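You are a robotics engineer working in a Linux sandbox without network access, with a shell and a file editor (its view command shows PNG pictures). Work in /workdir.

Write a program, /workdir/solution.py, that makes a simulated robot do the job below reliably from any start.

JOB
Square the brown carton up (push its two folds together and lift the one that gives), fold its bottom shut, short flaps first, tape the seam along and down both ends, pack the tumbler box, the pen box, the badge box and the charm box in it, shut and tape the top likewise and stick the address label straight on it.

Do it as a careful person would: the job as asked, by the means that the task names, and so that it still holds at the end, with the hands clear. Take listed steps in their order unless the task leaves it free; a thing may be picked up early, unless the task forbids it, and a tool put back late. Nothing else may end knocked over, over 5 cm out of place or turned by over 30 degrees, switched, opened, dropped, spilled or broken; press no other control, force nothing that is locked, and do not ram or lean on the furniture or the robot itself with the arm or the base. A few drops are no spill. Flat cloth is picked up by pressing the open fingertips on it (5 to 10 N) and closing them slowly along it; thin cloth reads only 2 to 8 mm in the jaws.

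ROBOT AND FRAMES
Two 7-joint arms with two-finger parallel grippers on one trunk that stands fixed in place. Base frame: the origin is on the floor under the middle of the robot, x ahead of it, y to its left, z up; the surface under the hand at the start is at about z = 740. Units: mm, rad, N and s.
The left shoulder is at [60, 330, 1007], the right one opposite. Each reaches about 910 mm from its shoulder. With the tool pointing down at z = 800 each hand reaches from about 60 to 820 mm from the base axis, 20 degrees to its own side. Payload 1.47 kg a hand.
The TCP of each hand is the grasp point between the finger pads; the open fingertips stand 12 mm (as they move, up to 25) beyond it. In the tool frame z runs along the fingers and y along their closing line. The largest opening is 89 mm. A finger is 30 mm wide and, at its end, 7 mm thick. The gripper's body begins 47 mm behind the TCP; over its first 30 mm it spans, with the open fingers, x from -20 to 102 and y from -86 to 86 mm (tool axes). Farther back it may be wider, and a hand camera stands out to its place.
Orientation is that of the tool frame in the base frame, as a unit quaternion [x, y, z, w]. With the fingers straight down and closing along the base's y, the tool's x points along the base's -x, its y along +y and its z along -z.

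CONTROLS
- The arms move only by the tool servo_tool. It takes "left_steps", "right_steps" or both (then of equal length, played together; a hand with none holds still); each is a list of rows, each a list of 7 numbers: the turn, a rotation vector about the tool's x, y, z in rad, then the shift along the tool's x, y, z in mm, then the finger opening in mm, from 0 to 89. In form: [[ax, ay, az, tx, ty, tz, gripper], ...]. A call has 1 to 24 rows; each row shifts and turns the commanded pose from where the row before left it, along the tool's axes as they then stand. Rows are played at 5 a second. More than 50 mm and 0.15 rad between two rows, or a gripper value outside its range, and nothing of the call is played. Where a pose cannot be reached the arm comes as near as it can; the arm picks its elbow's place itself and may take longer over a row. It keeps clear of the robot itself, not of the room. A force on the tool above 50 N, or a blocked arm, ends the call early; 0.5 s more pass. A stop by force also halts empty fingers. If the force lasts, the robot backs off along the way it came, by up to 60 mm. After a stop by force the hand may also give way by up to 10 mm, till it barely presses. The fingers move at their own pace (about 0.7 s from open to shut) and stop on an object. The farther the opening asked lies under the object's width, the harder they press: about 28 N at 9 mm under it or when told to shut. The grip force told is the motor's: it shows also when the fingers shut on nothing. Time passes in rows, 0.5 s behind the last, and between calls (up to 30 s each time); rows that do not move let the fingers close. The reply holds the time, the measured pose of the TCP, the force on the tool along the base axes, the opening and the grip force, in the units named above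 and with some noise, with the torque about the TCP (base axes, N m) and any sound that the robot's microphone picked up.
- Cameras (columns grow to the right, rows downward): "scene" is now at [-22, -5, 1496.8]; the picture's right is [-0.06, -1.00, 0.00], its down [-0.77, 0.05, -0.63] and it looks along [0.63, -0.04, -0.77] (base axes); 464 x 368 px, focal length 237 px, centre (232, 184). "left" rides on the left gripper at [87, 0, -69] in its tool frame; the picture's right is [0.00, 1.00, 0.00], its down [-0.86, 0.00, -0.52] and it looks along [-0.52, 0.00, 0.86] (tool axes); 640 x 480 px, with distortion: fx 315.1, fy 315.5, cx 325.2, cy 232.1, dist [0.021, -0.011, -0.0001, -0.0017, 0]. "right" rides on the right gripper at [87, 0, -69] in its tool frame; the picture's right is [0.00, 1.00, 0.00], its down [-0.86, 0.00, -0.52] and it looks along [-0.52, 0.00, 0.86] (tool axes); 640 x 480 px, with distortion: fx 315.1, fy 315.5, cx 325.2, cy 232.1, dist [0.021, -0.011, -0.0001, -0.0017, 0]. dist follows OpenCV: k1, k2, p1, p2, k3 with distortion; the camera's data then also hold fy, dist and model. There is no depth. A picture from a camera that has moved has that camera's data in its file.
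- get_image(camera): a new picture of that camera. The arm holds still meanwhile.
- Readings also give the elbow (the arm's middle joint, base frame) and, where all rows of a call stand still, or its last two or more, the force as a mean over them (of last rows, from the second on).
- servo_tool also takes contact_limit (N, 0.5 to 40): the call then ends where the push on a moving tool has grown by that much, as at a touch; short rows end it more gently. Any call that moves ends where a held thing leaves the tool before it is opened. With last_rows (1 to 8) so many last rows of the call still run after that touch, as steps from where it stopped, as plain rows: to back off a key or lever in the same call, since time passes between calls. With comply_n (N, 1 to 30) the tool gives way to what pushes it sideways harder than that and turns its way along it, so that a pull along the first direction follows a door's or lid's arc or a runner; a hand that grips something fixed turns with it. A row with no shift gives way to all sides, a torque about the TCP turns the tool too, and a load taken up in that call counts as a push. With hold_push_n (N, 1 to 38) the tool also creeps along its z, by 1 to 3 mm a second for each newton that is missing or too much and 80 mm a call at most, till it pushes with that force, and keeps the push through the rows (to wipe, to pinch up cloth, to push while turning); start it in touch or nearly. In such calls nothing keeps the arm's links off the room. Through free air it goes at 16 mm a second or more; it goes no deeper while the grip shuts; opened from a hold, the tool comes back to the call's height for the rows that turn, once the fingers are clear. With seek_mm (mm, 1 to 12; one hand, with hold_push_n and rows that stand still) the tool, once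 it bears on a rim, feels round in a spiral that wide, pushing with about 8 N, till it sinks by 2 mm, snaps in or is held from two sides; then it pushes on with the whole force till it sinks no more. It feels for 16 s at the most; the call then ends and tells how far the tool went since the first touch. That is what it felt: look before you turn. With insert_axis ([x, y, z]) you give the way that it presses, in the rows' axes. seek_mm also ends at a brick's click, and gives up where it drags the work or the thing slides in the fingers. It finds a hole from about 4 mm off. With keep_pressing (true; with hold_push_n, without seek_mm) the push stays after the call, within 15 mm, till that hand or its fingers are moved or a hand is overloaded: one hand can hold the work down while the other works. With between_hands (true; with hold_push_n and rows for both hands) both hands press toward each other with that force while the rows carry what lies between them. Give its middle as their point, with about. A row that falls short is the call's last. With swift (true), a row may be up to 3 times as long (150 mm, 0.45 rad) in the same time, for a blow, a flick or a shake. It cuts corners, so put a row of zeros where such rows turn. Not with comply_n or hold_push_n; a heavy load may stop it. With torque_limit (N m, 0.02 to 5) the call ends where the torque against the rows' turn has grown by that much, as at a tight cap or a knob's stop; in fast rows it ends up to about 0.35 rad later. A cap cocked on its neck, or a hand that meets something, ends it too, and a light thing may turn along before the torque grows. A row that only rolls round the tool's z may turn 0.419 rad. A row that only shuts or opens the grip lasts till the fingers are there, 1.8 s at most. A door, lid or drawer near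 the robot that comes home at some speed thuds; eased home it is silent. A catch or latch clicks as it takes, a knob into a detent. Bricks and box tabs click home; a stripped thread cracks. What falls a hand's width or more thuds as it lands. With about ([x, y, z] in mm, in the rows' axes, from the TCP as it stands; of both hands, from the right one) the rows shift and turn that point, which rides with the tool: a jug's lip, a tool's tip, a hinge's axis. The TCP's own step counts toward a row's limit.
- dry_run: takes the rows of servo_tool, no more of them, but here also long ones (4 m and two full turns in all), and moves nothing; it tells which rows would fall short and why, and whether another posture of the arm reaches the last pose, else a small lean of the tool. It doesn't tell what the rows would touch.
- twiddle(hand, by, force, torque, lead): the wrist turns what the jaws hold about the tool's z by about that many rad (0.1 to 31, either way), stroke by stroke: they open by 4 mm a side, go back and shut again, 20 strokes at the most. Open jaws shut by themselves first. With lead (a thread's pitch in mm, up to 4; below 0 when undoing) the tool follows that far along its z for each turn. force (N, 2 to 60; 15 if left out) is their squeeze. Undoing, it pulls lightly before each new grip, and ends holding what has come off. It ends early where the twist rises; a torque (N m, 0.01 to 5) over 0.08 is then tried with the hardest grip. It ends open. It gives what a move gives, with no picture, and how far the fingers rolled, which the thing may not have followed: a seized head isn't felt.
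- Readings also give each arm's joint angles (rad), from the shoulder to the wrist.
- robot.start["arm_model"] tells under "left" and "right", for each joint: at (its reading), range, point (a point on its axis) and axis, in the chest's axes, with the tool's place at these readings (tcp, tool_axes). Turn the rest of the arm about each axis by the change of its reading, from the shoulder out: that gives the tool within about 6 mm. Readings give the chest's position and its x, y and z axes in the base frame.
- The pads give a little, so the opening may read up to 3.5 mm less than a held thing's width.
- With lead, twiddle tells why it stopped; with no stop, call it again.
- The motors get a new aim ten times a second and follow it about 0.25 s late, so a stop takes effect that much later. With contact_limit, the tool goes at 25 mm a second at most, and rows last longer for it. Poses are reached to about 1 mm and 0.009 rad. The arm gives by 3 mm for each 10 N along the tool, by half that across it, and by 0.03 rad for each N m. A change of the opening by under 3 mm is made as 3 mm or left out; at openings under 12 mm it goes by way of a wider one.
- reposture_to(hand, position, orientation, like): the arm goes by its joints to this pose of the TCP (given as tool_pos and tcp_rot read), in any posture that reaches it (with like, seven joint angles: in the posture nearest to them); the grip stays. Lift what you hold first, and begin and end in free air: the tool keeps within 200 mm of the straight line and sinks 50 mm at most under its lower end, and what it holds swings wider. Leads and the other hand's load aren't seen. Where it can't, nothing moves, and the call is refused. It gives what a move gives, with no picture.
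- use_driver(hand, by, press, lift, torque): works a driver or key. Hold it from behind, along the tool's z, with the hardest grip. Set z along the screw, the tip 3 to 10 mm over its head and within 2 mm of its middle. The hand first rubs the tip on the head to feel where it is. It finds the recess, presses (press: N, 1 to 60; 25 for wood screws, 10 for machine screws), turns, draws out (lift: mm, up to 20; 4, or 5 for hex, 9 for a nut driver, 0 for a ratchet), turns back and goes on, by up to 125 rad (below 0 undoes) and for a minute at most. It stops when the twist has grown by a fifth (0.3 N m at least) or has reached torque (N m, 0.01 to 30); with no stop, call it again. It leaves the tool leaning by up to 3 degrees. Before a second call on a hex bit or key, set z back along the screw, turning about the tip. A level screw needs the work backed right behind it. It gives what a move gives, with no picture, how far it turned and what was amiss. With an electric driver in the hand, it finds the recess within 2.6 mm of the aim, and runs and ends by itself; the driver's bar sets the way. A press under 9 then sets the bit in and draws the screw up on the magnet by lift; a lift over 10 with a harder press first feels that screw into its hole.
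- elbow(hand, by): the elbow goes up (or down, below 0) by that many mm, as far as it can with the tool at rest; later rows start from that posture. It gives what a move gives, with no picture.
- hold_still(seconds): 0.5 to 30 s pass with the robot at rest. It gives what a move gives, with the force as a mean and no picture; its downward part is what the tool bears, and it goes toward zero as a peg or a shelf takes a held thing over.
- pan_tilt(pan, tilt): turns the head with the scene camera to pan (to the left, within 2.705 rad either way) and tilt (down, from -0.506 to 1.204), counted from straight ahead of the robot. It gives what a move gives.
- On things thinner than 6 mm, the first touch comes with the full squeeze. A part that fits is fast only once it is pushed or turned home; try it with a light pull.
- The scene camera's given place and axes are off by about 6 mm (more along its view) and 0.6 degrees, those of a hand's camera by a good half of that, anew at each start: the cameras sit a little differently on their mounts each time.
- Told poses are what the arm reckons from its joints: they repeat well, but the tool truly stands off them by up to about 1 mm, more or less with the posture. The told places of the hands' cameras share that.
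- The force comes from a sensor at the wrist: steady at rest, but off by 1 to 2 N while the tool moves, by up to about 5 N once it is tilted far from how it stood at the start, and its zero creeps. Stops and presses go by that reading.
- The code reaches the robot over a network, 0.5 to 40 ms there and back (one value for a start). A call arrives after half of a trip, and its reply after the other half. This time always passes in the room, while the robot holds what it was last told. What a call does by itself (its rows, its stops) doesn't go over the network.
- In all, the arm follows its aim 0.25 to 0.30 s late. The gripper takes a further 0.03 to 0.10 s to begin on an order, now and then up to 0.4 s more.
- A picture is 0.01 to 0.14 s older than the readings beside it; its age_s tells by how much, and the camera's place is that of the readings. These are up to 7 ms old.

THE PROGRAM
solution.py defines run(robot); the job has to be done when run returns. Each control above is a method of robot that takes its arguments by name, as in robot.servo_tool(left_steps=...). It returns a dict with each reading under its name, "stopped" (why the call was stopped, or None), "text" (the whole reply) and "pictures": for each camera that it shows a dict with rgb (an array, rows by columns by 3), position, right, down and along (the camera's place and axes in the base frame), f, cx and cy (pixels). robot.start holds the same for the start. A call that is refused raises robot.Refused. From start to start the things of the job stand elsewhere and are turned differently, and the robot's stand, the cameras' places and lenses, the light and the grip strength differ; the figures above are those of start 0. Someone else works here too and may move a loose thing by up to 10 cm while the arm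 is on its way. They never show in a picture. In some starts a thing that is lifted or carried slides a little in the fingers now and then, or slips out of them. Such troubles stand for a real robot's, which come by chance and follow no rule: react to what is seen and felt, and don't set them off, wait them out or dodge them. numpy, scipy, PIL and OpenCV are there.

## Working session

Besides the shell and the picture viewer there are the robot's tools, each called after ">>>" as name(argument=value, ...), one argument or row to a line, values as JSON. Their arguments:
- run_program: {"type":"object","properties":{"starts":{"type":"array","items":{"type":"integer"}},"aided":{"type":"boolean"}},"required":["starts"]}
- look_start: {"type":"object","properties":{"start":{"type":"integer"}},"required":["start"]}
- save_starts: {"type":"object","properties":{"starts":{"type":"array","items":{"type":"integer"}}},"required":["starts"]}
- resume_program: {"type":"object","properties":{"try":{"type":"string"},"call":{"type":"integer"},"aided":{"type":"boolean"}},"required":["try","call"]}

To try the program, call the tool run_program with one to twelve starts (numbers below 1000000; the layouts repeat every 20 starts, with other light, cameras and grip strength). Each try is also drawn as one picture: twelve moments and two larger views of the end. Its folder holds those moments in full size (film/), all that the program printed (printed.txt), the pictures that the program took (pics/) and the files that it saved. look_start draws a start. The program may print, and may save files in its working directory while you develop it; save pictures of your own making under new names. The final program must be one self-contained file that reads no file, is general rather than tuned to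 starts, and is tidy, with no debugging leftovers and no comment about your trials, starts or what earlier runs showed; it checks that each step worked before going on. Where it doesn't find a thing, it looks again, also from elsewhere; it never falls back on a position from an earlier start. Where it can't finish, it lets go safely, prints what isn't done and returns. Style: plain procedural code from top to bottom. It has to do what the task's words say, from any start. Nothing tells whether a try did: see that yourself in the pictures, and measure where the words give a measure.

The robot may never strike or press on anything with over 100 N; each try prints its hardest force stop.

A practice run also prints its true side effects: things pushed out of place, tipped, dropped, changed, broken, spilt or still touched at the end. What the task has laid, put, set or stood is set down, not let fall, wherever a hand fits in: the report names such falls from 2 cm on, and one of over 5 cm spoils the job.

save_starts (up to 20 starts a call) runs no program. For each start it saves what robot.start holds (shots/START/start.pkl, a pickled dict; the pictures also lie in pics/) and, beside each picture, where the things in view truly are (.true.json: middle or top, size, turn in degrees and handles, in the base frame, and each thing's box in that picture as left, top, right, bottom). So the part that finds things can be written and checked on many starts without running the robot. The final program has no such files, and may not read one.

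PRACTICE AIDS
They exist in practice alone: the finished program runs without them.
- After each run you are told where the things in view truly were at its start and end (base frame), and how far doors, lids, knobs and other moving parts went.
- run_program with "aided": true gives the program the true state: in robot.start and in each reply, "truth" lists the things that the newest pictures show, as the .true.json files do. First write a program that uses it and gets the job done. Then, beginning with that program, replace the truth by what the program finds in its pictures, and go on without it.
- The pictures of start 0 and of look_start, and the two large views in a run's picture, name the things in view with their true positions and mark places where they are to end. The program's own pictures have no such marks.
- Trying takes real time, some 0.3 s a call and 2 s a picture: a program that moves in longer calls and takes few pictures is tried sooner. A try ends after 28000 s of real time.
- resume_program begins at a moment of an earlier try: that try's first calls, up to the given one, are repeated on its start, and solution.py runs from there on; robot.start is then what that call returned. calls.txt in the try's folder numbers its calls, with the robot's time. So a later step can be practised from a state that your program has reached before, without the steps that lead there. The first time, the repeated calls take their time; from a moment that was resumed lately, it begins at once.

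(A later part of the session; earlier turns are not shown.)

View /workdir/tmp/all_scene.png

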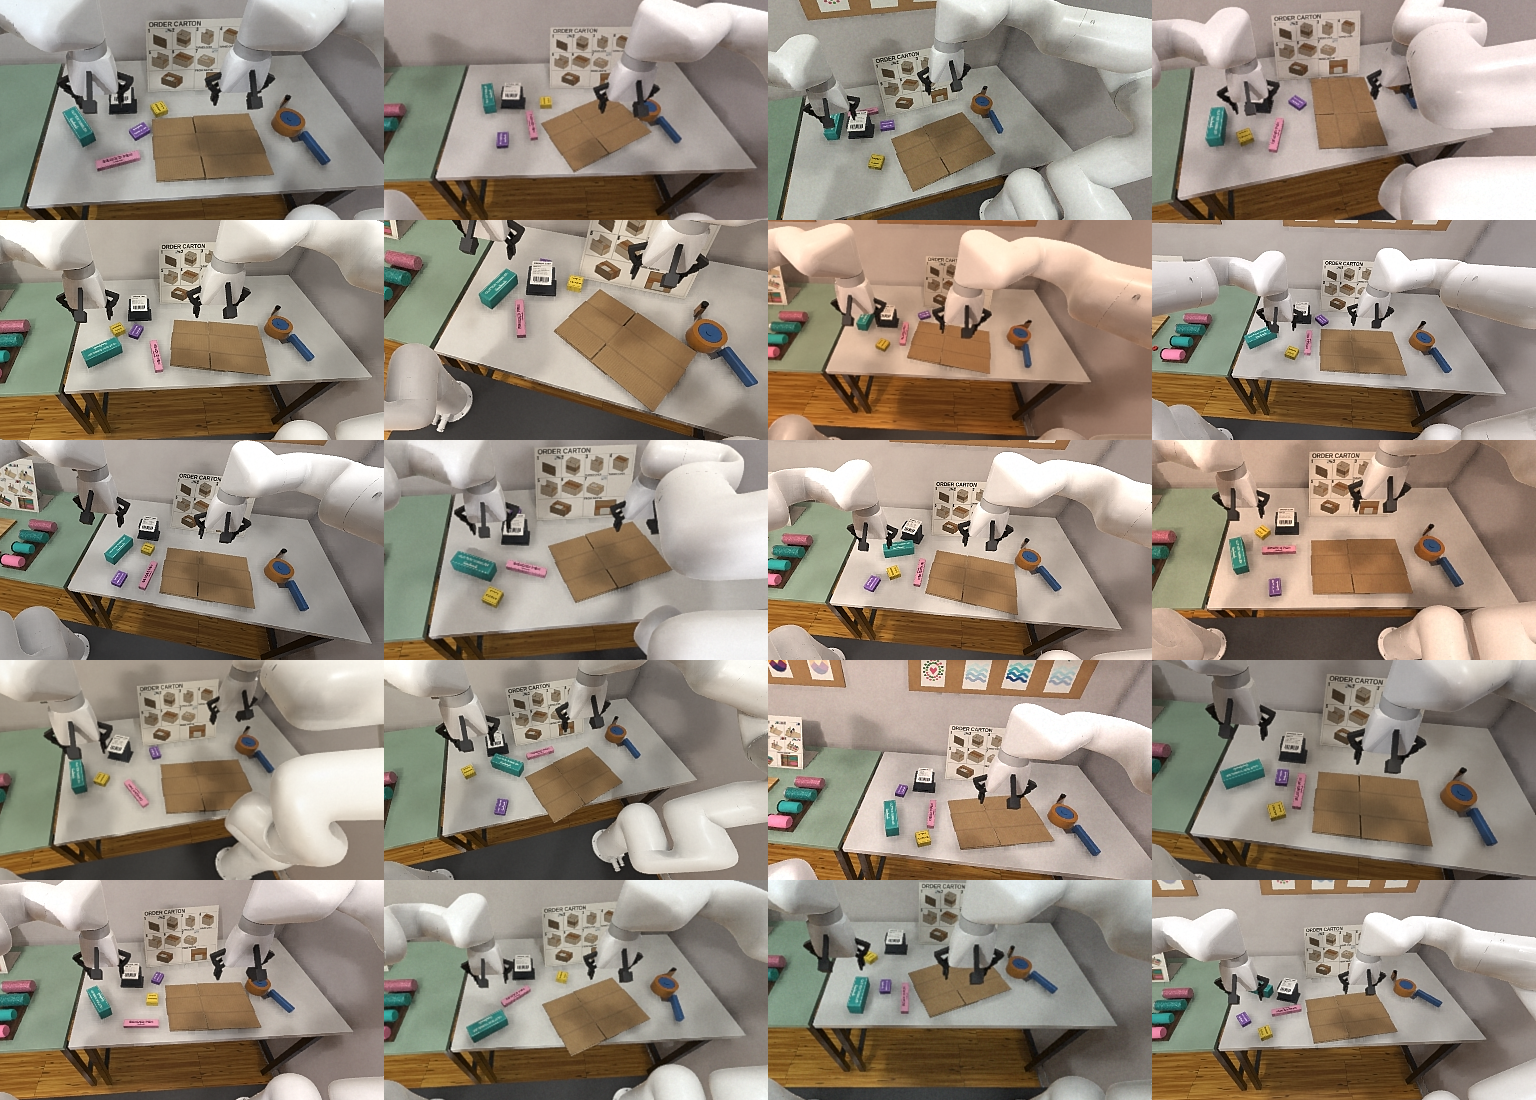

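```bash
mkdir -p /workdir/dev && cd /workdir/dev && cat > base0.py <<'E'
import numpy as np, cv2, json, pickle
from scipy.spatial.transform import Rotation as Rot
np.set_printoptions(precision=1, suppress=True, linewidth=200)
S = {}
def unit(v):
    v = np.asarray(v, float); return v / np.linalg.norm(v)
def frame(z, y=None, x=None):
    z = unit(z)
    if y is not None:
        y = np.asarray(y, float); y = unit(y - z * (y @ z)); x = np.cross(y, z)
    else:
        x = np.asarray(x, float); x = unit(x - z * (x @ z)); y = np.cross(z, x)
    return np.column_stack([x, y, z])
def note(r):
    S['r'] = r
    return r
def pose(h):
    r = S['r']
    return np.array(r[h + '_tool_pos'], float), Rot.from_quat(r[h + '_tcp_rot']).as_matrix()
def rows_to(p0, R0, p1, R1, g, n):
    rows = []; rv = Rot.from_matrix(R0.T @ R1).as_rotvec(); R = R0
    for i in range(n):
        t = R.T @ (p1 - p0) / n
        rows.append(list(rv / n) + list(t) + [g])
        R = R @ Rot.from_rotvec(rv / n).as_matrix()
    return rows
def move(robot, h, p, R=None, g=None, step=40, **kw):
    p0, R0 = pose(h); p = np.asarray(p, float)
    if R is None: R = R0
    if g is None: g = S.get('g' + h, 89)
    S['g' + h] = g
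    n = int(max(1, np.ceil(np.linalg.norm(p - p0) / step), np.ceil(Rot.from_matrix(R0.T @ R).magnitude() / 0.13)))
    rows = rows_to(p0, R0, p, R, g, n)
    for i in range(0, n, 24):
        r = note(robot.servo_tool(**{h + '_steps': [[float(x) for x in q] for q in rows[i:i + 24]]}, **kw))
        if r['stopped']: break
    p1, R1 = pose(h)
    print('move', h, p, '-> err', p1 - p, round(np.degrees(Rot.from_matrix(R1.T @ R).magnitude()), 1), 'F', r[h + '_contact_force'], 'w', r[h + '_width'], 'stop', r['stopped'], 't', r['clock'])
    return r
def cam_pose(target, dist, along, up):
    """TCP pose that puts the hand camera at dist from target, looking along `along`, picture-down toward `up`."""
    a = unit(along); d = np.asarray(up, float); d = unit(d - a * (d @ a)); rt = np.cross(d, a)
    Rc = np.column_stack([rt, d, a])
    Tc = np.column_stack([[0, 1, 0], [-0.8554, 0, -0.518], [-0.518, 0, 0.8554]])
    R = Rc @ Tc.T
    u, _, vt = np.linalg.svd(R); R = u @ vt
    return np.asarray(target, float) - a * dist - R @ np.array([87, 0, -69.]), R
def snap(robot, cam, name=None):
    r = note(robot.get_image(camera=cam))
    if name: cv2.imwrite(name + '.png', r['pictures'][cam]['rgb'][..., ::-1])
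    return r['pictures'][cam]
E
cat > e1.py <<'E'
def run(robot):
    note(robot.start)
    print(robot.start.keys())
    for t in robot.start.get('truth', []): print(t)
    # poster
    p, R = cam_pose([810, -235, 880], 330, [1, 0, -0.35], [0, 0, 1]); 
    r = move(robot, 'right', p, R); print(r.keys()); print(r['text'])
    snap(robot, 'right', 'poster0')
    for k, (y, z) in enumerate([(-130, 930), (-330, 930), (-130, 830), (-330, 830)]):
        p, R = cam_pose([810, y, z], 230, [1, 0, -0.35], [0, 0, 1]); move(robot, 'right', p, R)
        snap(robot, 'right', 'poster%d' % (k + 1))
    p, R = cam_pose([520, -570, 780], 300, [0.3, 0, -1], [1, 0, 0]); move(robot, 'right', p, R)
    snap(robot, 'right', 'gun0')
    for t in S['r'].get('truth', []): print(t)
    p, R = cam_pose([650, 75, 830], 200, [0.52, 0, -0.85], [1, 0, 0]); move(robot, 'left', p, R)
    snap(robot, 'left', 'label0')
    p, R = cam_pose([650, 75, 830], 200, [1, 0, -0.5], [0, 0, 1]); move(robot, 'left', p, R)
    snap(robot, 'left', 'label1')
    for t in S['r'].get('truth', []): print(t)
E
cat base0.py e1.py > ../solution.py
```

```text
(no output)
```

>>> run_program(
  starts=[0],
  aided=true,
)

```text
start 0: the program crashed; ended at 2 s after 2 calls; force stops 0; side effects: none; picture: runs/003_start0/film.png
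truly, at the start (base frame, mm): brown carton middle [440.0, -160.0, 742.0], turned -90.0 degrees; tumbler box middle [538.0, 242.0, 768.0], turned -148.0 degrees; brown carton inside top [395.0, -160.0, 828.0], turned -90.0 degrees; pen box middle [388.0, 87.0, 752.0], turned -77.0 degrees; badge box middle [618.0, -77.0, 755.0], turned 21.0 degrees; charm box middle [511.0, 8.0, 752.0], turned 122.0 degrees; address label middle [650.0, 75.0, 830.0], turned -90.0 degrees; brown carton back bottom flap middle [346.0, -330.0, 752.0], turned to 0.0 degrees (shut 90.0, open 0.0); brown carton back wall middle [440.0, -330.0, 752.0], turned to 178.0 degrees (shut 90.0, open 0.0); brown carton front bottom flap middle [346.0, -160.0, 742.0], turned to 0.0 degrees (shut 90.0, open 0.0); brown carton left bottom flap middle [350.0, -125.0, 749.0], turned to 0.0 degrees (shut 90.0, open 0.0); brown carton left wall middle [440.0, -125.0, 749.0], turned to 2.0 degrees (shut 90.0, open 0.0); brown carton back top flap middle [534.0, -330.0, 752.0], turned to 0.0 degrees (shut 90.0, open 0.0); brown carton front top flap middle [534.0, -160.0, 742.0], turned to 0.0 degrees (shut 90.0, open 0.0); brown carton left top flap middle [530.0, -125.0, 749.0], turned to 0.0 degrees (shut 90.0, open 0.0); label block middle [650.0, 75.0, 785.0], turned -90.0 degrees
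truly, at the end (base frame, mm): brown carton middle [440.0, -160.0, 742.0], turned -90.0 degrees; tumbler box middle [538.0, 242.0, 768.0], turned -148.0 degrees; brown carton inside top [395.0, -160.0, 828.0], turned -90.0 degrees; pen box middle [388.0, 87.0, 752.0], turned -77.0 degrees; badge box middle [618.0, -77.0, 755.0], turned 21.0 degrees; charm box middle [511.0, 8.0, 752.0], turned 122.0 degrees; address label middle [650.0, 75.0, 830.0], turned -90.0 degrees; brown carton back top flap middle [534.0, -330.0, 752.0], turned to 0.0 degrees (shut 90.0, open 0.0); leaflet middle [829.0, -245.0, 873.0], turned -90.0 degrees; brown carton front top flap middle [534.0, -160.0, 742.0], turned to 0.0 degrees (shut 90.0, open 0.0); brown carton left top flap middle [530.0, -125.0, 749.0], turned to 0.0 degrees (shut 90.0, open 0.0); brown carton back wall middle [440.0, -330.0, 752.0], turned to 178.0 degrees (shut 90.0, open 0.0); brown carton left wall middle [440.0, -125.0, 749.0], turned to 2.0 degrees (shut 90.0, open 0.0); brown carton back bottom flap middle [346.0, -330.0, 752.0], turned to 0.0 degrees (shut 90.0, open 0.0); brown carton front bottom flap middle [346.0, -160.0, 742.0], turned to 0.0 degrees (shut 90.0, open 0.0); brown carton left bottom flap middle [350.0, -125.0, 749.0], turned to 0.0 degrees (shut 90.0, open 0.0)
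truly, parts that move: brown carton back bottom flap turns from 90 (shut) to 0 (open) degrees: 0 at the start, 0 to 0 on the way, 0 at the end; brown carton back wall turns from 90 (shut) to 0 (open) degrees: 178 at the start, 178 to 178 on the way, 178 at the end; brown carton front bottom flap turns from 90 (shut) to 0 (open) degrees: 0 at the start, 0 to 0 on the way, 0 at the end; brown carton left bottom flap turns from 90 (shut) to 0 (open) degrees: 0 at the start, 0 to 0 on the way, 0 at the end; brown carton left wall turns from 90 (shut) to 0 (open) degrees: 2 at the start, 2 to 2 on the way, 2 at the end; brown carton back top flap turns from 90 (shut) to 0 (open) degrees: 0 at the start, 0 to 0 on the way, 0 at the end; brown carton front top flap turns from 90 (shut) to 0 (open) degrees: 0 at the start, 0 to 0 on the way, 0 at the end; brown carton left top flap turns from 90 (shut) to 0 (open) degrees: 0 at the start, 0 to 0 on the way, 0 at the end
': 'brown carton left top flap', 'centre': [530.0, -125.0, 749.0], 'handles': [[565.0, -125.0, 749.0]], 'moves': 'turns', 'axis': [0.0, 1.0, -0.03], 'pivot': [487.0, -125.0, 749.0], 'now': 0.0, 'shut_open': [90.0, 0.0]}
{'name': 'label block', 'centre': [650.0, 75.0, 785.0], 'size': [120.0, 80.0, 90.0], 'yaw': -90.0, 'tilt': 0, 'foot_top_z': [740.0, 830.0]}
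move right [ 609.5 -235.   991.1] -> err [-0.2  0.9  0.8] 0.2 F [-0.7, -0.2, 0.0] w 88.8 stop None t 1.9
dict_keys(['stopped', 'text', 'clock', 'left_tool_pos', 'left_tcp_rot', 'left_contact_force', 'left_torque', 'left_width', 'left_finger_force', 'left_joint angles', 'left_elbow', 'right_tool_pos', 'right_tcp_rot', 'right_contact_force', 'right_torque', 'right_width', 'right_finger_force', 'right_joint angles', 'right_elbow', "right joints allow a turn about the tool's z of", 'chest position', 'chest axes', 'head pan, tilt', 'truth', 'pictures'])
clock: 1.9
left_tool_pos: [379.4, 96.6, 1072.5]
left_tcp_rot: [0.001, 1.0, 0.0, 0.0]
left_contact_force: [-0.1, -0.2, -0.2]
left_torque: [0.03, 0.0, 0.0]
left_width: 88.8
left_finger_force: 0.0
left_joint angles: [0.881, -0.29, -0.213, 2.03, -0.061, 1.396, -2.456]
left_elbow: [47.0, 363.8, 1302.0]
right_tool_pos: [609.3, -234.1, 991.9]
right_tcp_rot: [-0.001, 0.941, 0.001, 0.338]
right_contact_force: [-0.7, -0.2, 0.0]
right_torque: [0.04, -0.11, 0.02]
right_width: 88.8
right_finger_force: 0.1
right_joint angles: [1.466, -0.183, -1.295, 2.281, -0.876, 0.319, -2.271]
right_elbow: [106.1, -374.1, 1298.0]
right joints allow a turn about the tool's z of: [5.411, -1.047]
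chest position: [-0.1, 0.0, 1006.9]
chest axes: [[1.0, 0.0, 0.0], [0.0, 1.0, 0.0], [0.0, 0.0, 1.0]]
head pan, tilt: [-0.063, 0.883]
Traceback (most recent call last):
  File "solution.py", line 61, in run
    p, R = cam_pose([810, y, z], 230, [1, 0, -0.35], [0, 0, 1]); move(robot, 'right', p, R)
                                                                 ~~~~^^^^^^^^^^^^^^^^^^^^^^
  File "solution.py", line 28, in move
    p0, R0 = pose(h); p = np.asarray(p, float)
             ~~~~^^^
  File "solution.py", line 19, in pose
    return np.array(r[h + '_tool_pos'], float), Rot.from_quat(r[h + '_tcp_rot']).as_matrix()
                    ~^^^^^^^^^^^^^^^^^
KeyError: 'right_tool_pos'
```

```bash
cd /workdir/dev && python3 - <<'E'
s=open('base0.py').read()
s=s.replace("    S['r'] = r\n","    S.setdefault('r', {}).update(r)\n")
open('base0.py','w').write(s)
s=open('e1.py').read()
s=s.replace("    for t in robot.start.get('truth', []): print(t)\n","").replace("; print(r.keys()); print(r['text'])","").replace("    for t in S['r'].get('truth', []): print(t)\n","    for t in S['r'].get('truth', []):\n        if 'carton' not in t['name'] and 'box' not in t['name']: print(t)\n")
open('e1.py','w').write(s)
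E
cat base0.py e1.py > ../solution.py; ls ../runs/003_start0 ../runs/003_start0/*/; cat ../runs/003_start0/calls.txt
```

```text
../runs/003_start0:
calls.txt
film
film.png
pics
poster0.png
printed.txt
solution.py

../runs/003_start0/film/:
00_0s.png
01_0s.png
02_0s.png
03_0s.png
04_0s.png
05_0s.png
06_2s.png
07_2s.png
08_2s.png
09_2s.png
10_2s.png
11_2s.png

../runs/003_start0/pics/:
000_left.json
000_left.png
000_right.json
000_right.png
000_scene.json
000_scene.png
002_right.json
002_right.png
1 1.9 s servo_tool
2 1.9 s get_image
```

>>> run_program(
  starts=[0],
  aided=true,
)

```text
start 0: the program ran to its end; ended at 19 s after 16 calls; force stops 0; side effects: none; picture: runs/004_start0/film.png
truly, at the start (base frame, mm): brown carton middle [440.0, -160.0, 742.0], turned -90.0 degrees; tumbler box middle [538.0, 242.0, 768.0], turned -148.0 degrees; brown carton inside top [395.0, -160.0, 828.0], turned -90.0 degrees; pen box middle [388.0, 87.0, 752.0], turned -77.0 degrees; badge box middle [618.0, -77.0, 755.0], turned 21.0 degrees; charm box middle [511.0, 8.0, 752.0], turned 122.0 degrees; address label middle [650.0, 75.0, 830.0], turned -90.0 degrees; brown carton back bottom flap middle [346.0, -330.0, 752.0], turned to 0.0 degrees (shut 90.0, open 0.0); brown carton back wall middle [440.0, -330.0, 752.0], turned to 178.0 degrees (shut 90.0, open 0.0); brown carton front bottom flap middle [346.0, -160.0, 742.0], turned to 0.0 degrees (shut 90.0, open 0.0); brown carton left bottom flap middle [350.0, -125.0, 749.0], turned to 0.0 degrees (shut 90.0, open 0.0); brown carton left wall middle [440.0, -125.0, 749.0], turned to 2.0 degrees (shut 90.0, open 0.0); brown carton back top flap middle [534.0, -330.0, 752.0], turned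 to 0.0 degrees (shut 90.0, open 0.0); brown carton front top flap middle [534.0, -160.0, 742.0], turned to 0.0 degrees (shut 90.0, open 0.0); brown carton left top flap middle [530.0, -125.0, 749.0], turned to 0.0 degrees (shut 90.0, open 0.0); label block middle [650.0, 75.0, 785.0], turned -90.0 degrees
truly, at the end (base frame, mm): tumbler box middle [538.0, 242.0, 768.0], turned -148.0 degrees; brown carton inside top [395.0, -160.0, 828.0], turned -90.0 degrees; pen box middle [388.0, 87.0, 752.0], turned -77.0 degrees; badge box middle [618.0, -77.0, 755.0], turned 21.0 degrees; charm box middle [511.0, 8.0, 752.0], turned 122.0 degrees; address label middle [650.0, 75.0, 830.0], turned -90.0 degrees; label block middle [650.0, 75.0, 785.0], turned -90.0 degrees; blue tape gun middle [474.0, -591.0, 769.0], turned 10.0 degrees; brown carton left top flap middle [530.0, -125.0, 749.0], turned to 0.0 degrees (shut 90.0, open 0.0); brown carton front top flap middle [534.0, -160.0, 742.0], turned to 0.0 degrees (shut 90.0, open 0.0); brown carton left wall middle [440.0, -125.0, 749.0], turned to 2.0 degrees (shut 90.0, open 0.0); brown carton right top flap middle [530.0, -365.0, 745.0], turned to -0.0 degrees (shut 90.0, open 0.0); brown carton right wall middle [440.0, -365.0, 745.0], turned to 2.0 degrees (shut 90.0, open 0.0); brown carton back top flap middle [534.0, -330.0, 752.0], turned to 0.0 degrees (shut 90.0, open 0.0); brown carton back wall middle [440.0, -330.0, 752.0], turned to 178.0 degrees (shut 90.0, open 0.0); brown carton left bottom flap middle [350.0, -125.0, 749.0], turned to 0.0 degrees (shut 90.0, open 0.0)
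truly, parts that move: brown carton back bottom flap turns from 90 (shut) to 0 (open) degrees: 0 at the start, 0 to 0 on the way, 0 at the end; brown carton back wall turns from 90 (shut) to 0 (open) degrees: 178 at the start, 178 to 178 on the way, 178 at the end; brown carton front bottom flap turns from 90 (shut) to 0 (open) degrees: 0 at the start, 0 to 0 on the way, 0 at the end; brown carton left bottom flap turns from 90 (shut) to 0 (open) degrees: 0 at the start, 0 to 0 on the way, 0 at the end; brown carton left wall turns from 90 (shut) to 0 (open) degrees: 2 at the start, 2 to 2 on the way, 2 at the end; brown carton back top flap turns from 90 (shut) to 0 (open) degrees: 0 at the start, 0 to 0 on the way, 0 at the end; brown carton front top flap turns from 90 (shut) to 0 (open) degrees: 0 at the start, 0 to 0 on the way, 0 at the end; brown carton left top flap turns from 90 (shut) to 0 (open) degrees: 0 at the start, 0 to 0 on the way, 0 at the end
dict_keys(['stopped', 'text', 'clock', 'left_tool_pos', 'left_tcp_rot', 'left_contact_force', 'left_torque', 'left_width', 'left_finger_force', 'left_joint angles', 'left_elbow', 'right_tool_pos', 'right_tcp_rot', 'right_contact_force', 'right_torque', 'right_width', 'right_finger_force', 'right_joint angles', 'right_elbow', 'chest position', 'chest axes', 'head pan, tilt', 'truth', 'pictures', 'arm_model'])
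move right [ 609.5 -235.   991.1] -> err [-0.2  0.9  0.8] 0.2 F [-0.7, -0.2, 0.0] w 88.8 stop None t 1.9
move right [ 703.9 -130.  1008.1] -> err [ 0.7 -0.4 -0.7] 0.2 F [-0.6, -0.1, 0.0] w 88.8 stop None t 3.6
move right [ 703.9 -330.  1008.1] -> err [-1.   0.7  1. ] 0.3 F [-0.7, -0.4, 0.3] w 88.8 stop None t 6.0
move right [ 703.9 -130.   908.1] -> err [ 0.1 -2.2  0.3] 0.2 F [-0.4, -0.2, 0.1] w 88.8 stop None t 8.6
move right [ 703.9 -330.   908.1] -> err [ 0.2 -0.7 -0.9] 0.3 F [-0.5, -0.4, -0.2] w 88.8 stop None t 10.4
move right [ 500.8 -570.   978.8] -> err [1.2 1.  0.9] 0.1 F [-0.1, -0.1, 0.0] w 88.8 stop None t 13.6
{'name': 'address label', 'centre': [650.0, 75.0, 830.0], 'size': [76.0, 114.0, 0.0], 'yaw': -90.0, 'tilt': 0, 'foot_top_z': [829.0, 831.0]}
{'name': 'blue tape gun', 'centre': [474.0, -591.0, 769.0], 'size': [307.0, 125.0, 58.0], 'yaw': 10.0, 'tilt': 0, 'foot_top_z': [740.0, 798.0], 'handles': [[385.0, -624.0, 769.0]]}
move left [632.9  75.  932. ] -> err [-0.1 -0.6  0.8] 0.3 F [0.1, -0.3, -0.1] w 88.8 stop None t 16.6
move left [581.5  75.  907.5] -> err [ 0.9  0.6 -0.4] 0.2 F [-0.2, -0.8, 0.4] w 88.8 stop None t 19.0
{'name': 'address label', 'centre': [650.0, 75.0, 830.0], 'size': [76.0, 114.0, 0.0], 'yaw': -90.0, 'tilt': 0, 'foot_top_z': [829.0, 831.0]}
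{'name': 'label block', 'centre': [650.0, 75.0, 785.0], 'size': [120.0, 80.0, 90.0], 'yaw': -90.0, 'tilt': 0, 'foot_top_z': [740.0, 830.0]}
{'name': 'blue tape gun', 'centre': [474.0, -591.0, 769.0], 'size': [307.0, 125.0, 58.0], 'yaw': 10.0, 'tilt': 0, 'foot_top_z': [740.0, 798.0], 'handles': [[385.0, -624.0, 769.0]]}
```

```bash
cd /workdir/runs/004_start0; python3 -c "
import cv2,numpy as np
a=[cv2.imread(f'poster{i}.png')[::-1,::-1] for i in range(5)]
cv2.imwrite('/workdir/tmp/a.png',np.vstack([np.hstack(a[1:3]),np.hstack(a[3:5])]))
cv2.imwrite('/workdir/tmp/b.png',cv2.resize(a[0],None,fx=2,fy=2,interpolation=cv2.INTER_CUBIC))
a=[cv2.imread(f'{i}.png')[::-1,::-1] for i in ['gun0','label0','label1']]
cv2.imwrite('/workdir/tmp/c.png',np.hstack(a))
"
```

```text
(no output)
```

View /workdir/tmp/a.png

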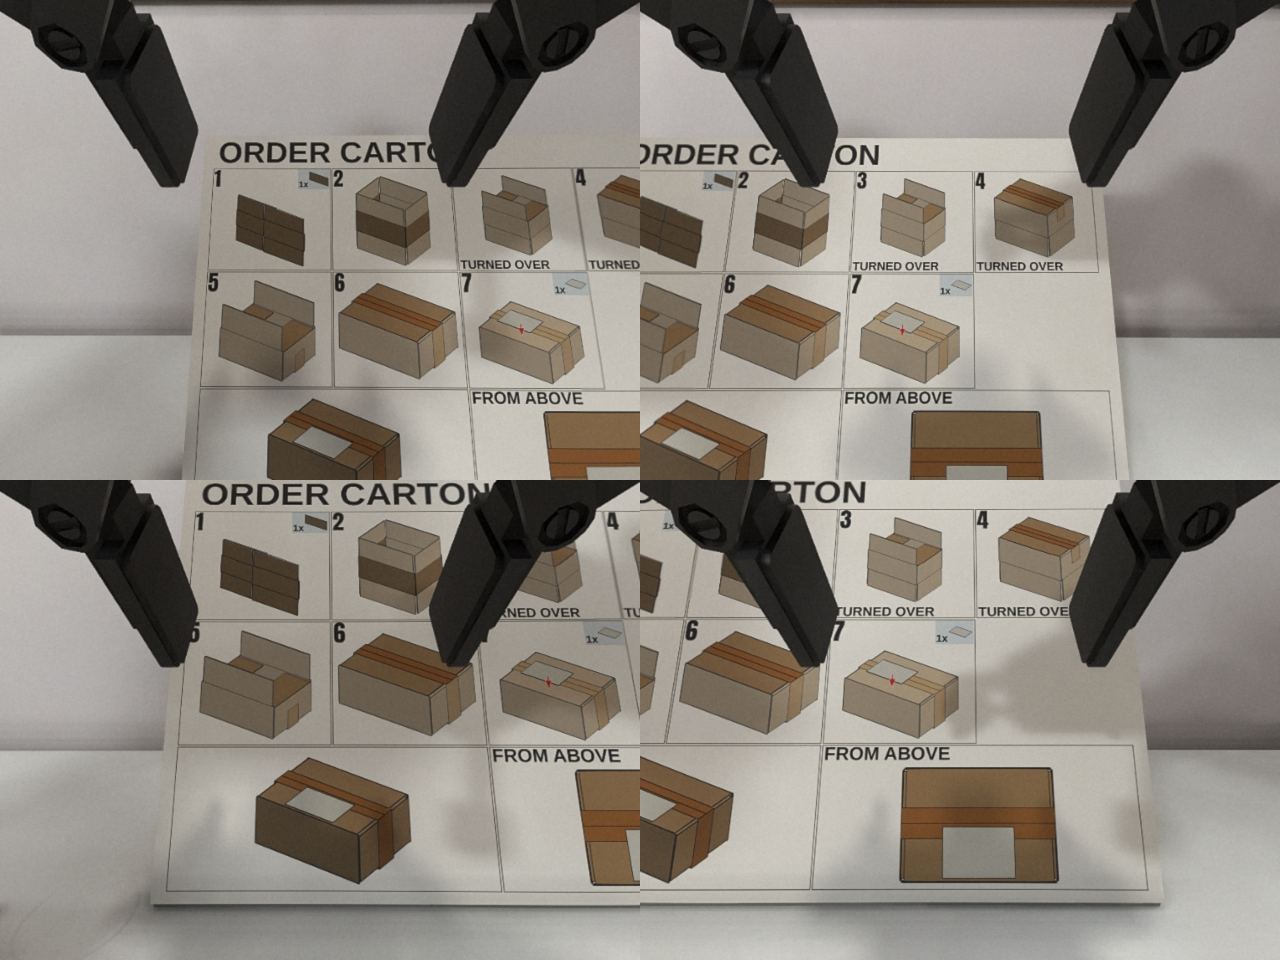

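View /workdir/tmp/c.png

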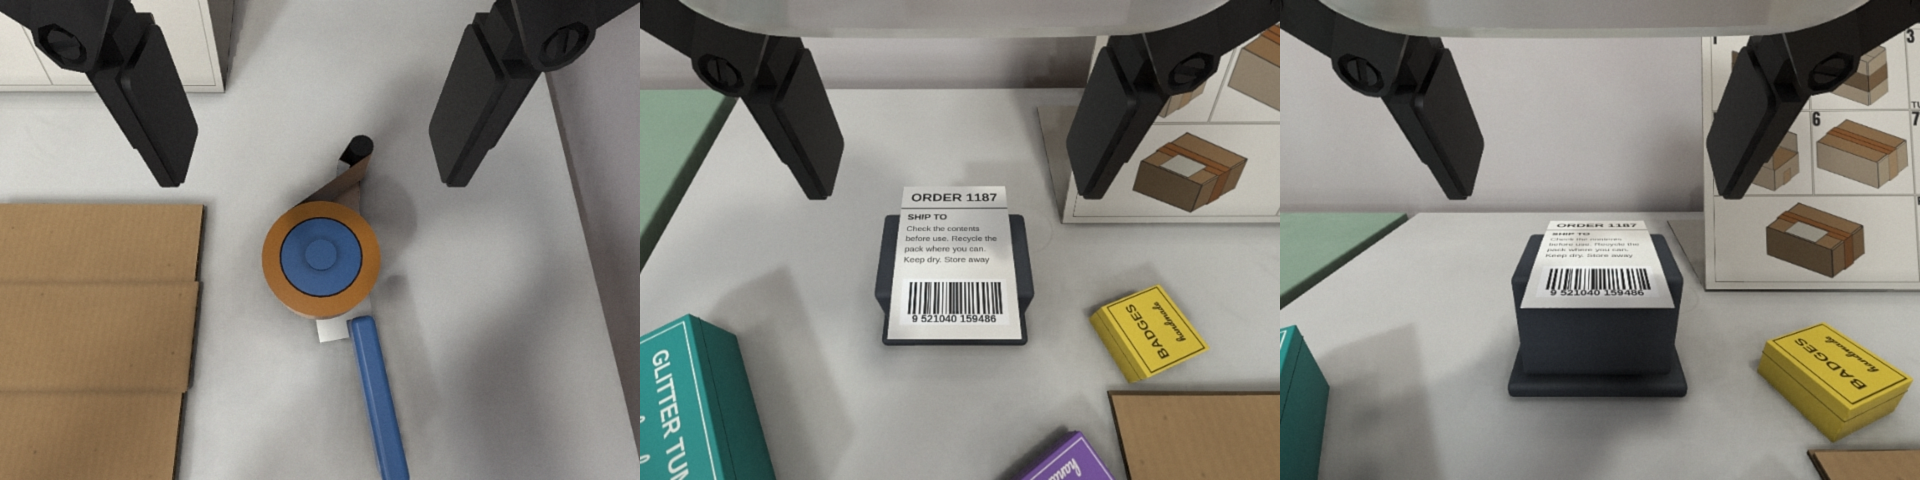

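View /workdir/runs/004_start0/film.png

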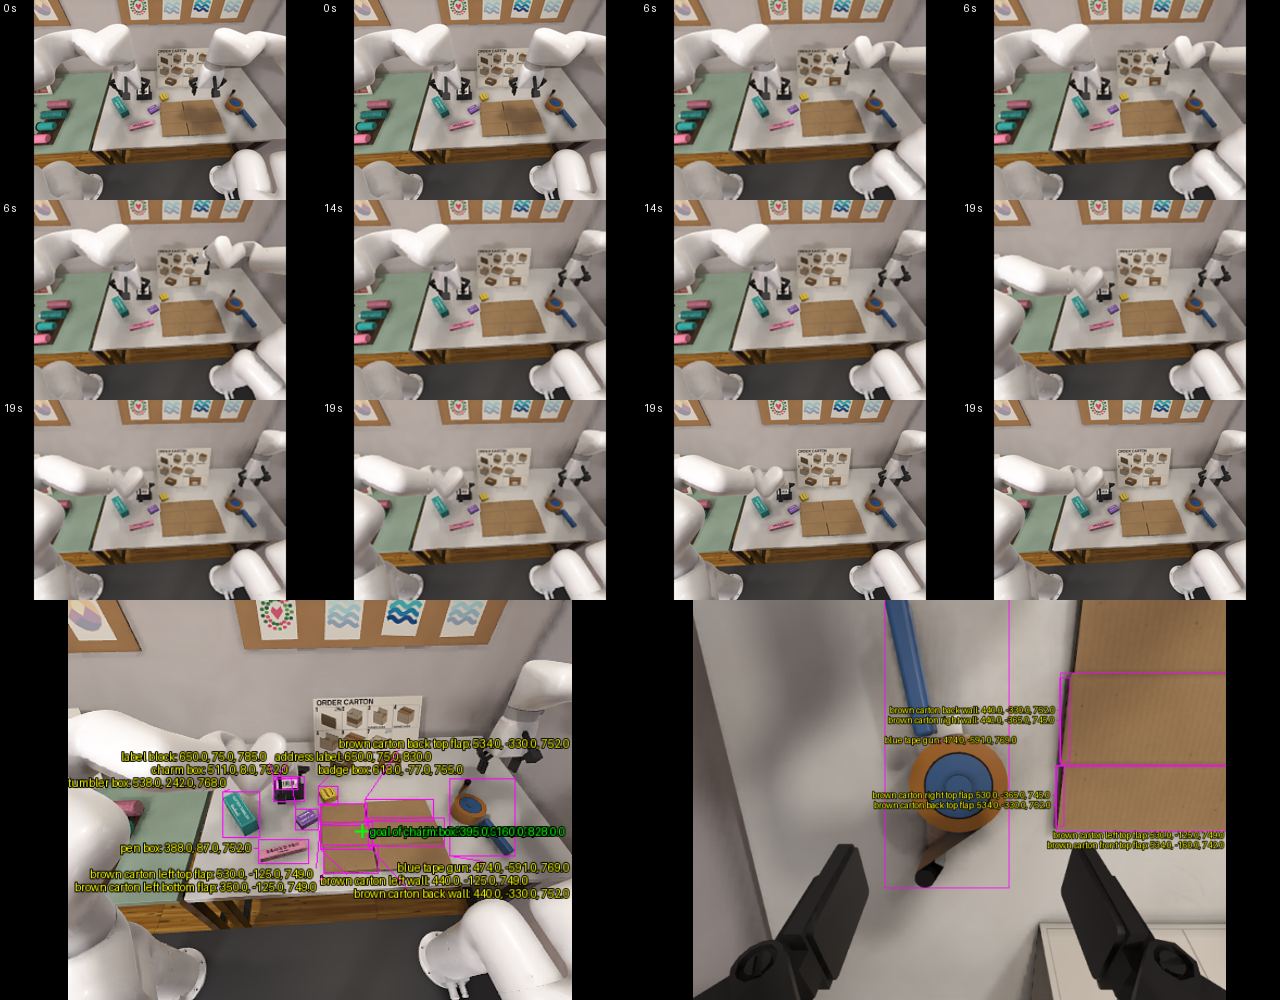

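```bash
cd /workdir/dev && cat > e2.py <<'E'
def run(robot):
    note(robot.start)
    def view(name, target, dist, along, up, h='right'):
        p, R = cam_pose(target, dist, along, up); move(robot, h, p, R)
        snap(robot, h, name)
    view('g0', [560, -575, 770], 220, [0.05, 0, -1], [1, 0, 0])
    view('g1', [420, -610, 770], 260, [0.05, 0, -1], [1, 0, 0])
    view('g2', [570, -575, 770], 200, [0.1, -0.8, -0.6], [0, 0, 1])
    view('g3', [450, -600, 770], 260, [0.1, -0.8, -0.6], [0, 0, 1])
    view('g4', [570, -575, 770], 190, [0.1, -0.95, -0.4], [0, 0, 1])
    view('g5', [570, -575, 770], 200, [0.6, -0.6, -0.5], [0, 0, 1])
    view('g5b', [560, -575, 770], 260, [0.3, 0, -1], [1, 0, 0])
    view('g6', [570, -575, 770], 200, [0.6, 0.5, -0.6], [0, 0, 1])
    view('g7', [500, -590, 770], 260, [0.3, 0.7, -0.6], [0, 0, 1])
    view('g7b', [500, -450, 770], 300, [0.3, 0, -1], [1, 0, 0])
    view('c0', [304, -420, 745], 170, [0.85, 0, -0.5], [0, 0, 1])
    view('c1', [304, -250, 745], 170, [0.85, 0, -0.5], [0, 0, 1])
E
cat base0.py e2.py > ../solution.py
```

```text
(no output)
```

>>> run_program(
  starts=[0],
)

```text
start 0: the program ran to its end; ended at 23 s after 24 calls; force stops 0; side effects: none; picture: runs/005_start0/film.png
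truly, at the start (base frame, mm): brown carton middle [440.0, -160.0, 742.0], turned -90.0 degrees; tumbler box middle [538.0, 242.0, 768.0], turned -148.0 degrees; brown carton inside top [395.0, -160.0, 828.0], turned -90.0 degrees; pen box middle [388.0, 87.0, 752.0], turned -77.0 degrees; badge box middle [618.0, -77.0, 755.0], turned 21.0 degrees; charm box middle [511.0, 8.0, 752.0], turned 122.0 degrees; address label middle [650.0, 75.0, 830.0], turned -90.0 degrees; brown carton back bottom flap middle [346.0, -330.0, 752.0], turned to 0.0 degrees (shut 90.0, open 0.0); brown carton back wall middle [440.0, -330.0, 752.0], turned to 178.0 degrees (shut 90.0, open 0.0); brown carton front bottom flap middle [346.0, -160.0, 742.0], turned to 0.0 degrees (shut 90.0, open 0.0); brown carton left bottom flap middle [350.0, -125.0, 749.0], turned to 0.0 degrees (shut 90.0, open 0.0); brown carton left wall middle [440.0, -125.0, 749.0], turned to 2.0 degrees (shut 90.0, open 0.0); brown carton back top flap middle [534.0, -330.0, 752.0], turned to 0.0 degrees (shut 90.0, open 0.0); brown carton front top flap middle [534.0, -160.0, 742.0], turned to 0.0 degrees (shut 90.0, open 0.0); brown carton left top flap middle [530.0, -125.0, 749.0], turned to 0.0 degrees (shut 90.0, open 0.0); label block middle [650.0, 75.0, 785.0], turned -90.0 degrees
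truly, at the end (base frame, mm): brown carton middle [440.0, -160.0, 742.0], turned -90.0 degrees; tumbler box middle [538.0, 242.0, 768.0], turned -148.0 degrees; brown carton inside top [395.0, -160.0, 828.0], turned -90.0 degrees; pen box middle [388.0, 87.0, 752.0], turned -77.0 degrees; badge box middle [618.0, -77.0, 755.0], turned 21.0 degrees; charm box middle [511.0, 8.0, 752.0], turned 122.0 degrees; address label middle [650.0, 75.0, 830.0], turned -90.0 degrees; brown carton right bottom flap middle [350.0, -365.0, 745.0], turned to -0.0 degrees (shut 90.0, open 0.0); brown carton back bottom flap middle [346.0, -330.0, 752.0], turned to 0.0 degrees (shut 90.0, open 0.0); brown carton back wall middle [440.0, -330.0, 752.0], turned to 178.0 degrees (shut 90.0, open 0.0); blue tape gun middle [474.0, -591.0, 769.0], turned 10.0 degrees; brown carton back top flap middle [534.0, -330.0, 752.0], turned to 0.0 degrees (shut 90.0, open 0.0); brown carton front bottom flap middle [346.0, -160.0, 742.0], turned to 0.0 degrees (shut 90.0, open 0.0); brown carton left bottom flap middle [350.0, -125.0, 749.0], turned to 0.0 degrees (shut 90.0, open 0.0); brown carton left wall middle [440.0, -125.0, 749.0], turned to 2.0 degrees (shut 90.0, open 0.0); brown carton front top flap middle [534.0, -160.0, 742.0], turned to 0.0 degrees (shut 90.0, open 0.0)
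truly, parts that move: brown carton back bottom flap turns from 90 (shut) to 0 (open) degrees: 0 at the start, 0 to 0 on the way, 0 at the end; brown carton back wall turns from 90 (shut) to 0 (open) degrees: 178 at the start, 178 to 178 on the way, 178 at the end; brown carton front bottom flap turns from 90 (shut) to 0 (open) degrees: 0 at the start, 0 to 0 on the way, 0 at the end; brown carton left bottom flap turns from 90 (shut) to 0 (open) degrees: 0 at the start, 0 to 0 on the way, 0 at the end; brown carton left wall turns from 90 (shut) to 0 (open) degrees: 2 at the start, 2 to 2 on the way, 2 at the end; brown carton back top flap turns from 90 (shut) to 0 (open) degrees: 0 at the start, 0 to 0 on the way, 0 at the end; brown carton front top flap turns from 90 (shut) to 0 (open) degrees: 0 at the start, 0 to 0 on the way, 0 at the end; brown carton left top flap turns from 90 (shut) to 0 (open) degrees: 0 at the start, 0 to 0 on the way, 0 at the end
move right [ 592.8 -575.   887.7] -> err [-10.7  16.4   7.7] 1.5 F [0.0, -0.3, 0.0] w 88.8 stop None t 3.1
move right [ 450.8 -610.   927.7] -> err [2.4 1.1 0.8] 0.4 F [0.2, -0.3, -0.1] w 88.8 stop None t 5.2
move right [ 563.3 -521.6  858.3] -> err [-1.7 -1.4  0. ] 0.3 F [-0.2, -0.1, 0.2] w 88.8 stop None t 9.2
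move right [ 437.4 -498.8  894.1] -> err [-0.3  0.8 -0.2] 0.2 F [-0.3, -0.5, 0.2] w 88.8 stop None t 10.6
move right [ 563.3 -511.   838.9] -> err [ 0.9 -0.1 -0.1] 0.4 F [0.3, 0.1, 0.0] w 88.8 stop None t 12.0
move right [ 525.5 -530.5  852. ] -> err [-0.2  0.3  0.4] 0.6 F [-0.8, -0.3, 0.1] w 88.8 stop None t 13.8
move right [ 552.2 -575.   930.5] -> err [ 0.2 -0.3 -0.5] 0.5 F [0.0, 0.1, 0.0] w 88.8 stop None t 16.4
move right [ 529.7 -608.6  859.1] -> err [16.7 24.5 52.4] 40.3 F [-0.4, -0.2, 0.3] w 88.8 stop None t 17.6
move right [ 461.2 -680.6  896.9] -> err [85.3 96.5 14.8] 62.3 F [-0.1, -0.2, 0.1] w 88.8 stop None t 18.4
move right [ 480.8 -450.   968.8] -> err [0.  0.5 0. ] 0.4 F [0.0, -0.1, 0.0] w 88.8 stop None t 19.8
move right [ 266.8 -420.   811.8] -> err [27.1 -3.4 21. ] 5.4 F [-0.6, -0.2, 0.2] w 88.8 stop None t 21.8
move right [ 266.8 -250.   811.8] -> err [  27.4 -171.6   21.1] 5.5 F [-0.6, -0.2, 0.3] w 88.8 stop None t 22.6
```

```bash
cd /workdir/runs; ls
```

```text
002_start1
003_start0
004_start0
005_start0
```

```bash
cd /workdir/runs/005_start0; cat > /workdir/dev/mont.py <<'E'
import sys,cv2,numpy as np,os
# usage: mont.py out cols scale flip files...
out,cols,sc,flip=sys.argv[1],int(sys.argv[2]),float(sys.argv[3]),int(sys.argv[4])
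ims=[]
for f in sys.argv[5:]:
    a=cv2.imread(f)
    if flip and a.shape[1]==640: a=a[::-1,::-1].copy()
    a=cv2.resize(a,(int(640*sc),int(480*sc)),interpolation=cv2.INTER_CUBIC if sc>1 else cv2.INTER_AREA)
    cv2.putText(a,os.path.basename(f)[:-4],(4,16),0,0.5,(0,255,255),1)
    ims.append(a)
while len(ims)%cols: ims.append(np.zeros_like(ims[0]))
cv2.imwrite(out,np.vstack([np.hstack(ims[i:i+cols]) for i in range(0,len(ims),cols)]))
E
python3 /workdir/dev/mont.py /workdir/tmp/a.png 3 1 1 g0.png g1.png g2.png g3.png g4.png g5.png g6.png g7.png c0.png; ls -la --time-style=full-iso . pics | head -60
```

```text
.:
total 5596
drwxr-xr-x 4 agent agent   4096 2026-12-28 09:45:49.443206606 +0000 .
drwxr-xr-x 6 agent agent   4096 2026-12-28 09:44:23.935203481 +0000 ..
-rw-r--r-- 1 agent agent 391390 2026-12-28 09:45:32.771205997 +0000 c0.png
-rw-r--r-- 1 agent agent 389541 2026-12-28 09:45:35.655206102 +0000 c1.png
-rw-r--r-- 1 agent agent    477 1970-01-01 00:00:00.000000000 +0000 calls.txt
drwxr-xr-x 2 agent agent   4096 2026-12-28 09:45:49.439206606 +0000 film
-rw-r--r-- 1 agent agent 953594 1970-01-01 00:00:00.000000000 +0000 film.png
-rw-r--r-- 1 agent agent 401500 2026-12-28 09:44:34.675203873 +0000 g0.png
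-rw-r--r-- 1 agent agent 405993 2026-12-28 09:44:41.851204136 +0000 g1.png
-rw-r--r-- 1 agent agent 375950 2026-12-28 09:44:51.831204500 +0000 g2.png
-rw-r--r-- 1 agent agent 374760 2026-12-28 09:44:56.871204685 +0000 g3.png
-rw-r--r-- 1 agent agent 372487 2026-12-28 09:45:01.763204864 +0000 g4.png
-rw-r--r-- 1 agent agent 391897 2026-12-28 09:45:07.723205081 +0000 g5.png
-rw-r--r-- 1 agent agent 407416 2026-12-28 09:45:14.907205344 +0000 g5b.png
-rw-r--r-- 1 agent agent 402291 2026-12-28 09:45:18.723205483 +0000 g6.png
-rw-r--r-- 1 agent agent 403619 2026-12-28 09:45:21.695205592 +0000 g7.png
-rw-r--r-- 1 agent agent 404747 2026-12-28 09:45:25.835205743 +0000 g7b.png
drwxr-xr-x 2 agent agent   4096 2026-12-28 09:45:35.634013016 +0000 pics
-rw-r--r-- 1 agent agent   1268 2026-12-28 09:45:34.584877938 +0000 printed.txt
-rw-r--r-- 1 agent agent   3385 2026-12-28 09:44:23.940918769 +0000 solution.py

pics:
total 5860
drwxr-xr-x 2 agent agent   4096 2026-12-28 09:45:35.634013016 +0000 .
drwxr-xr-x 4 agent agent   4096 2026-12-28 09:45:49.443206606 +0000 ..
-rw-r--r-- 1 agent agent    268 1970-01-01 00:00:00.000000000 +0000 000_left.json
-rw-r--r-- 1 agent agent 396356 1970-01-01 00:00:00.000000000 +0000 000_left.png
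-rw-r--r-- 1 agent agent    269 1970-01-01 00:00:00.000000000 +0000 000_right.json
-rw-r--r-- 1 agent agent 425932 1970-01-01 00:00:00.000000000 +0000 000_right.png
-rw-r--r-- 1 agent agent    195 1970-01-01 00:00:00.000000000 +0000 000_scene.json
-rw-r--r-- 1 agent agent 250672 1970-01-01 00:00:00.000000000 +0000 000_scene.png
-rw-r--r-- 1 agent agent    272 1970-01-01 00:00:00.000000000 +0000 002_right.json
-rw-r--r-- 1 agent agent 401783 1970-01-01 00:00:00.000000000 +0000 002_right.png
-rw-r--r-- 1 agent agent    271 1970-01-01 00:00:00.000000000 +0000 005_right.json
-rw-r--r-- 1 agent agent 401748 1970-01-01 00:00:00.000000000 +0000 005_right.png
-rw-r--r-- 1 agent agent    274 1970-01-01 00:00:00.000000000 +0000 007_right.json
-rw-r--r-- 1 agent agent 397214 1970-01-01 00:00:00.000000000 +0000 007_right.png
-rw-r--r-- 1 agent agent    274 1970-01-01 00:00:00.000000000 +0000 010_right.json
-rw-r--r-- 1 agent agent 396416 1970-01-01 00:00:00.000000000 +0000 010_right.png
-rw-r--r-- 1 agent agent    275 1970-01-01 00:00:00.000000000 +0000 012_right.json
-rw-r--r-- 1 agent agent 394323 1970-01-01 00:00:00.000000000 +0000 012_right.png
-rw-r--r-- 1 agent agent    274 1970-01-01 00:00:00.000000000 +0000 014_right.json
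-rw-r--r-- 1 agent agent 406039 1970-01-01 00:00:00.000000000 +0000 014_right.png
-rw-r--r-- 1 agent agent    272 1970-01-01 00:00:00.000000000 +0000 017_right.json
-rw-r--r-- 1 agent agent 404658 1970-01-01 00:00:00.000000000 +0000 017_right.png
-rw-r--r-- 1 agent agent    274 1970-01-01 00:00:00.000000000 +0000 019_right.json
-rw-r--r-- 1 agent agent 404996 1970-01-01 00:00:00.000000000 +0000 019_right.png
-rw-r--r-- 1 agent agent    273 1970-01-01 00:00:00.000000000 +0000 021_right.json
-rw-r--r-- 1 agent agent 405091 1970-01-01 00:00:00.000000000 +0000 021_right.png
-rw-r--r-- 1 agent agent    273 1970-01-01 00:00:00.000000000 +0000 023_right.json
-rw-r--r-- 1 agent agent 404528 1970-01-01 00:00:00.000000000 +0000 023_right.png
-rw-r--r-- 1 agent agent    272 1970-01-01 00:00:00.000000000 +0000 026_right.json
-rw-r--r-- 1 agent agent 406982 1970-01-01 00:00:00.000000000 +0000 026_right.png
-rw-r--r-- 1 agent agent    272 1970-01-01 00:00:00.000000000 +0000 028_right.json
-rw-r--r-- 1 agent agent 405883 1970-01-01 00:00:00.000000000 +0000 028_right.png
```

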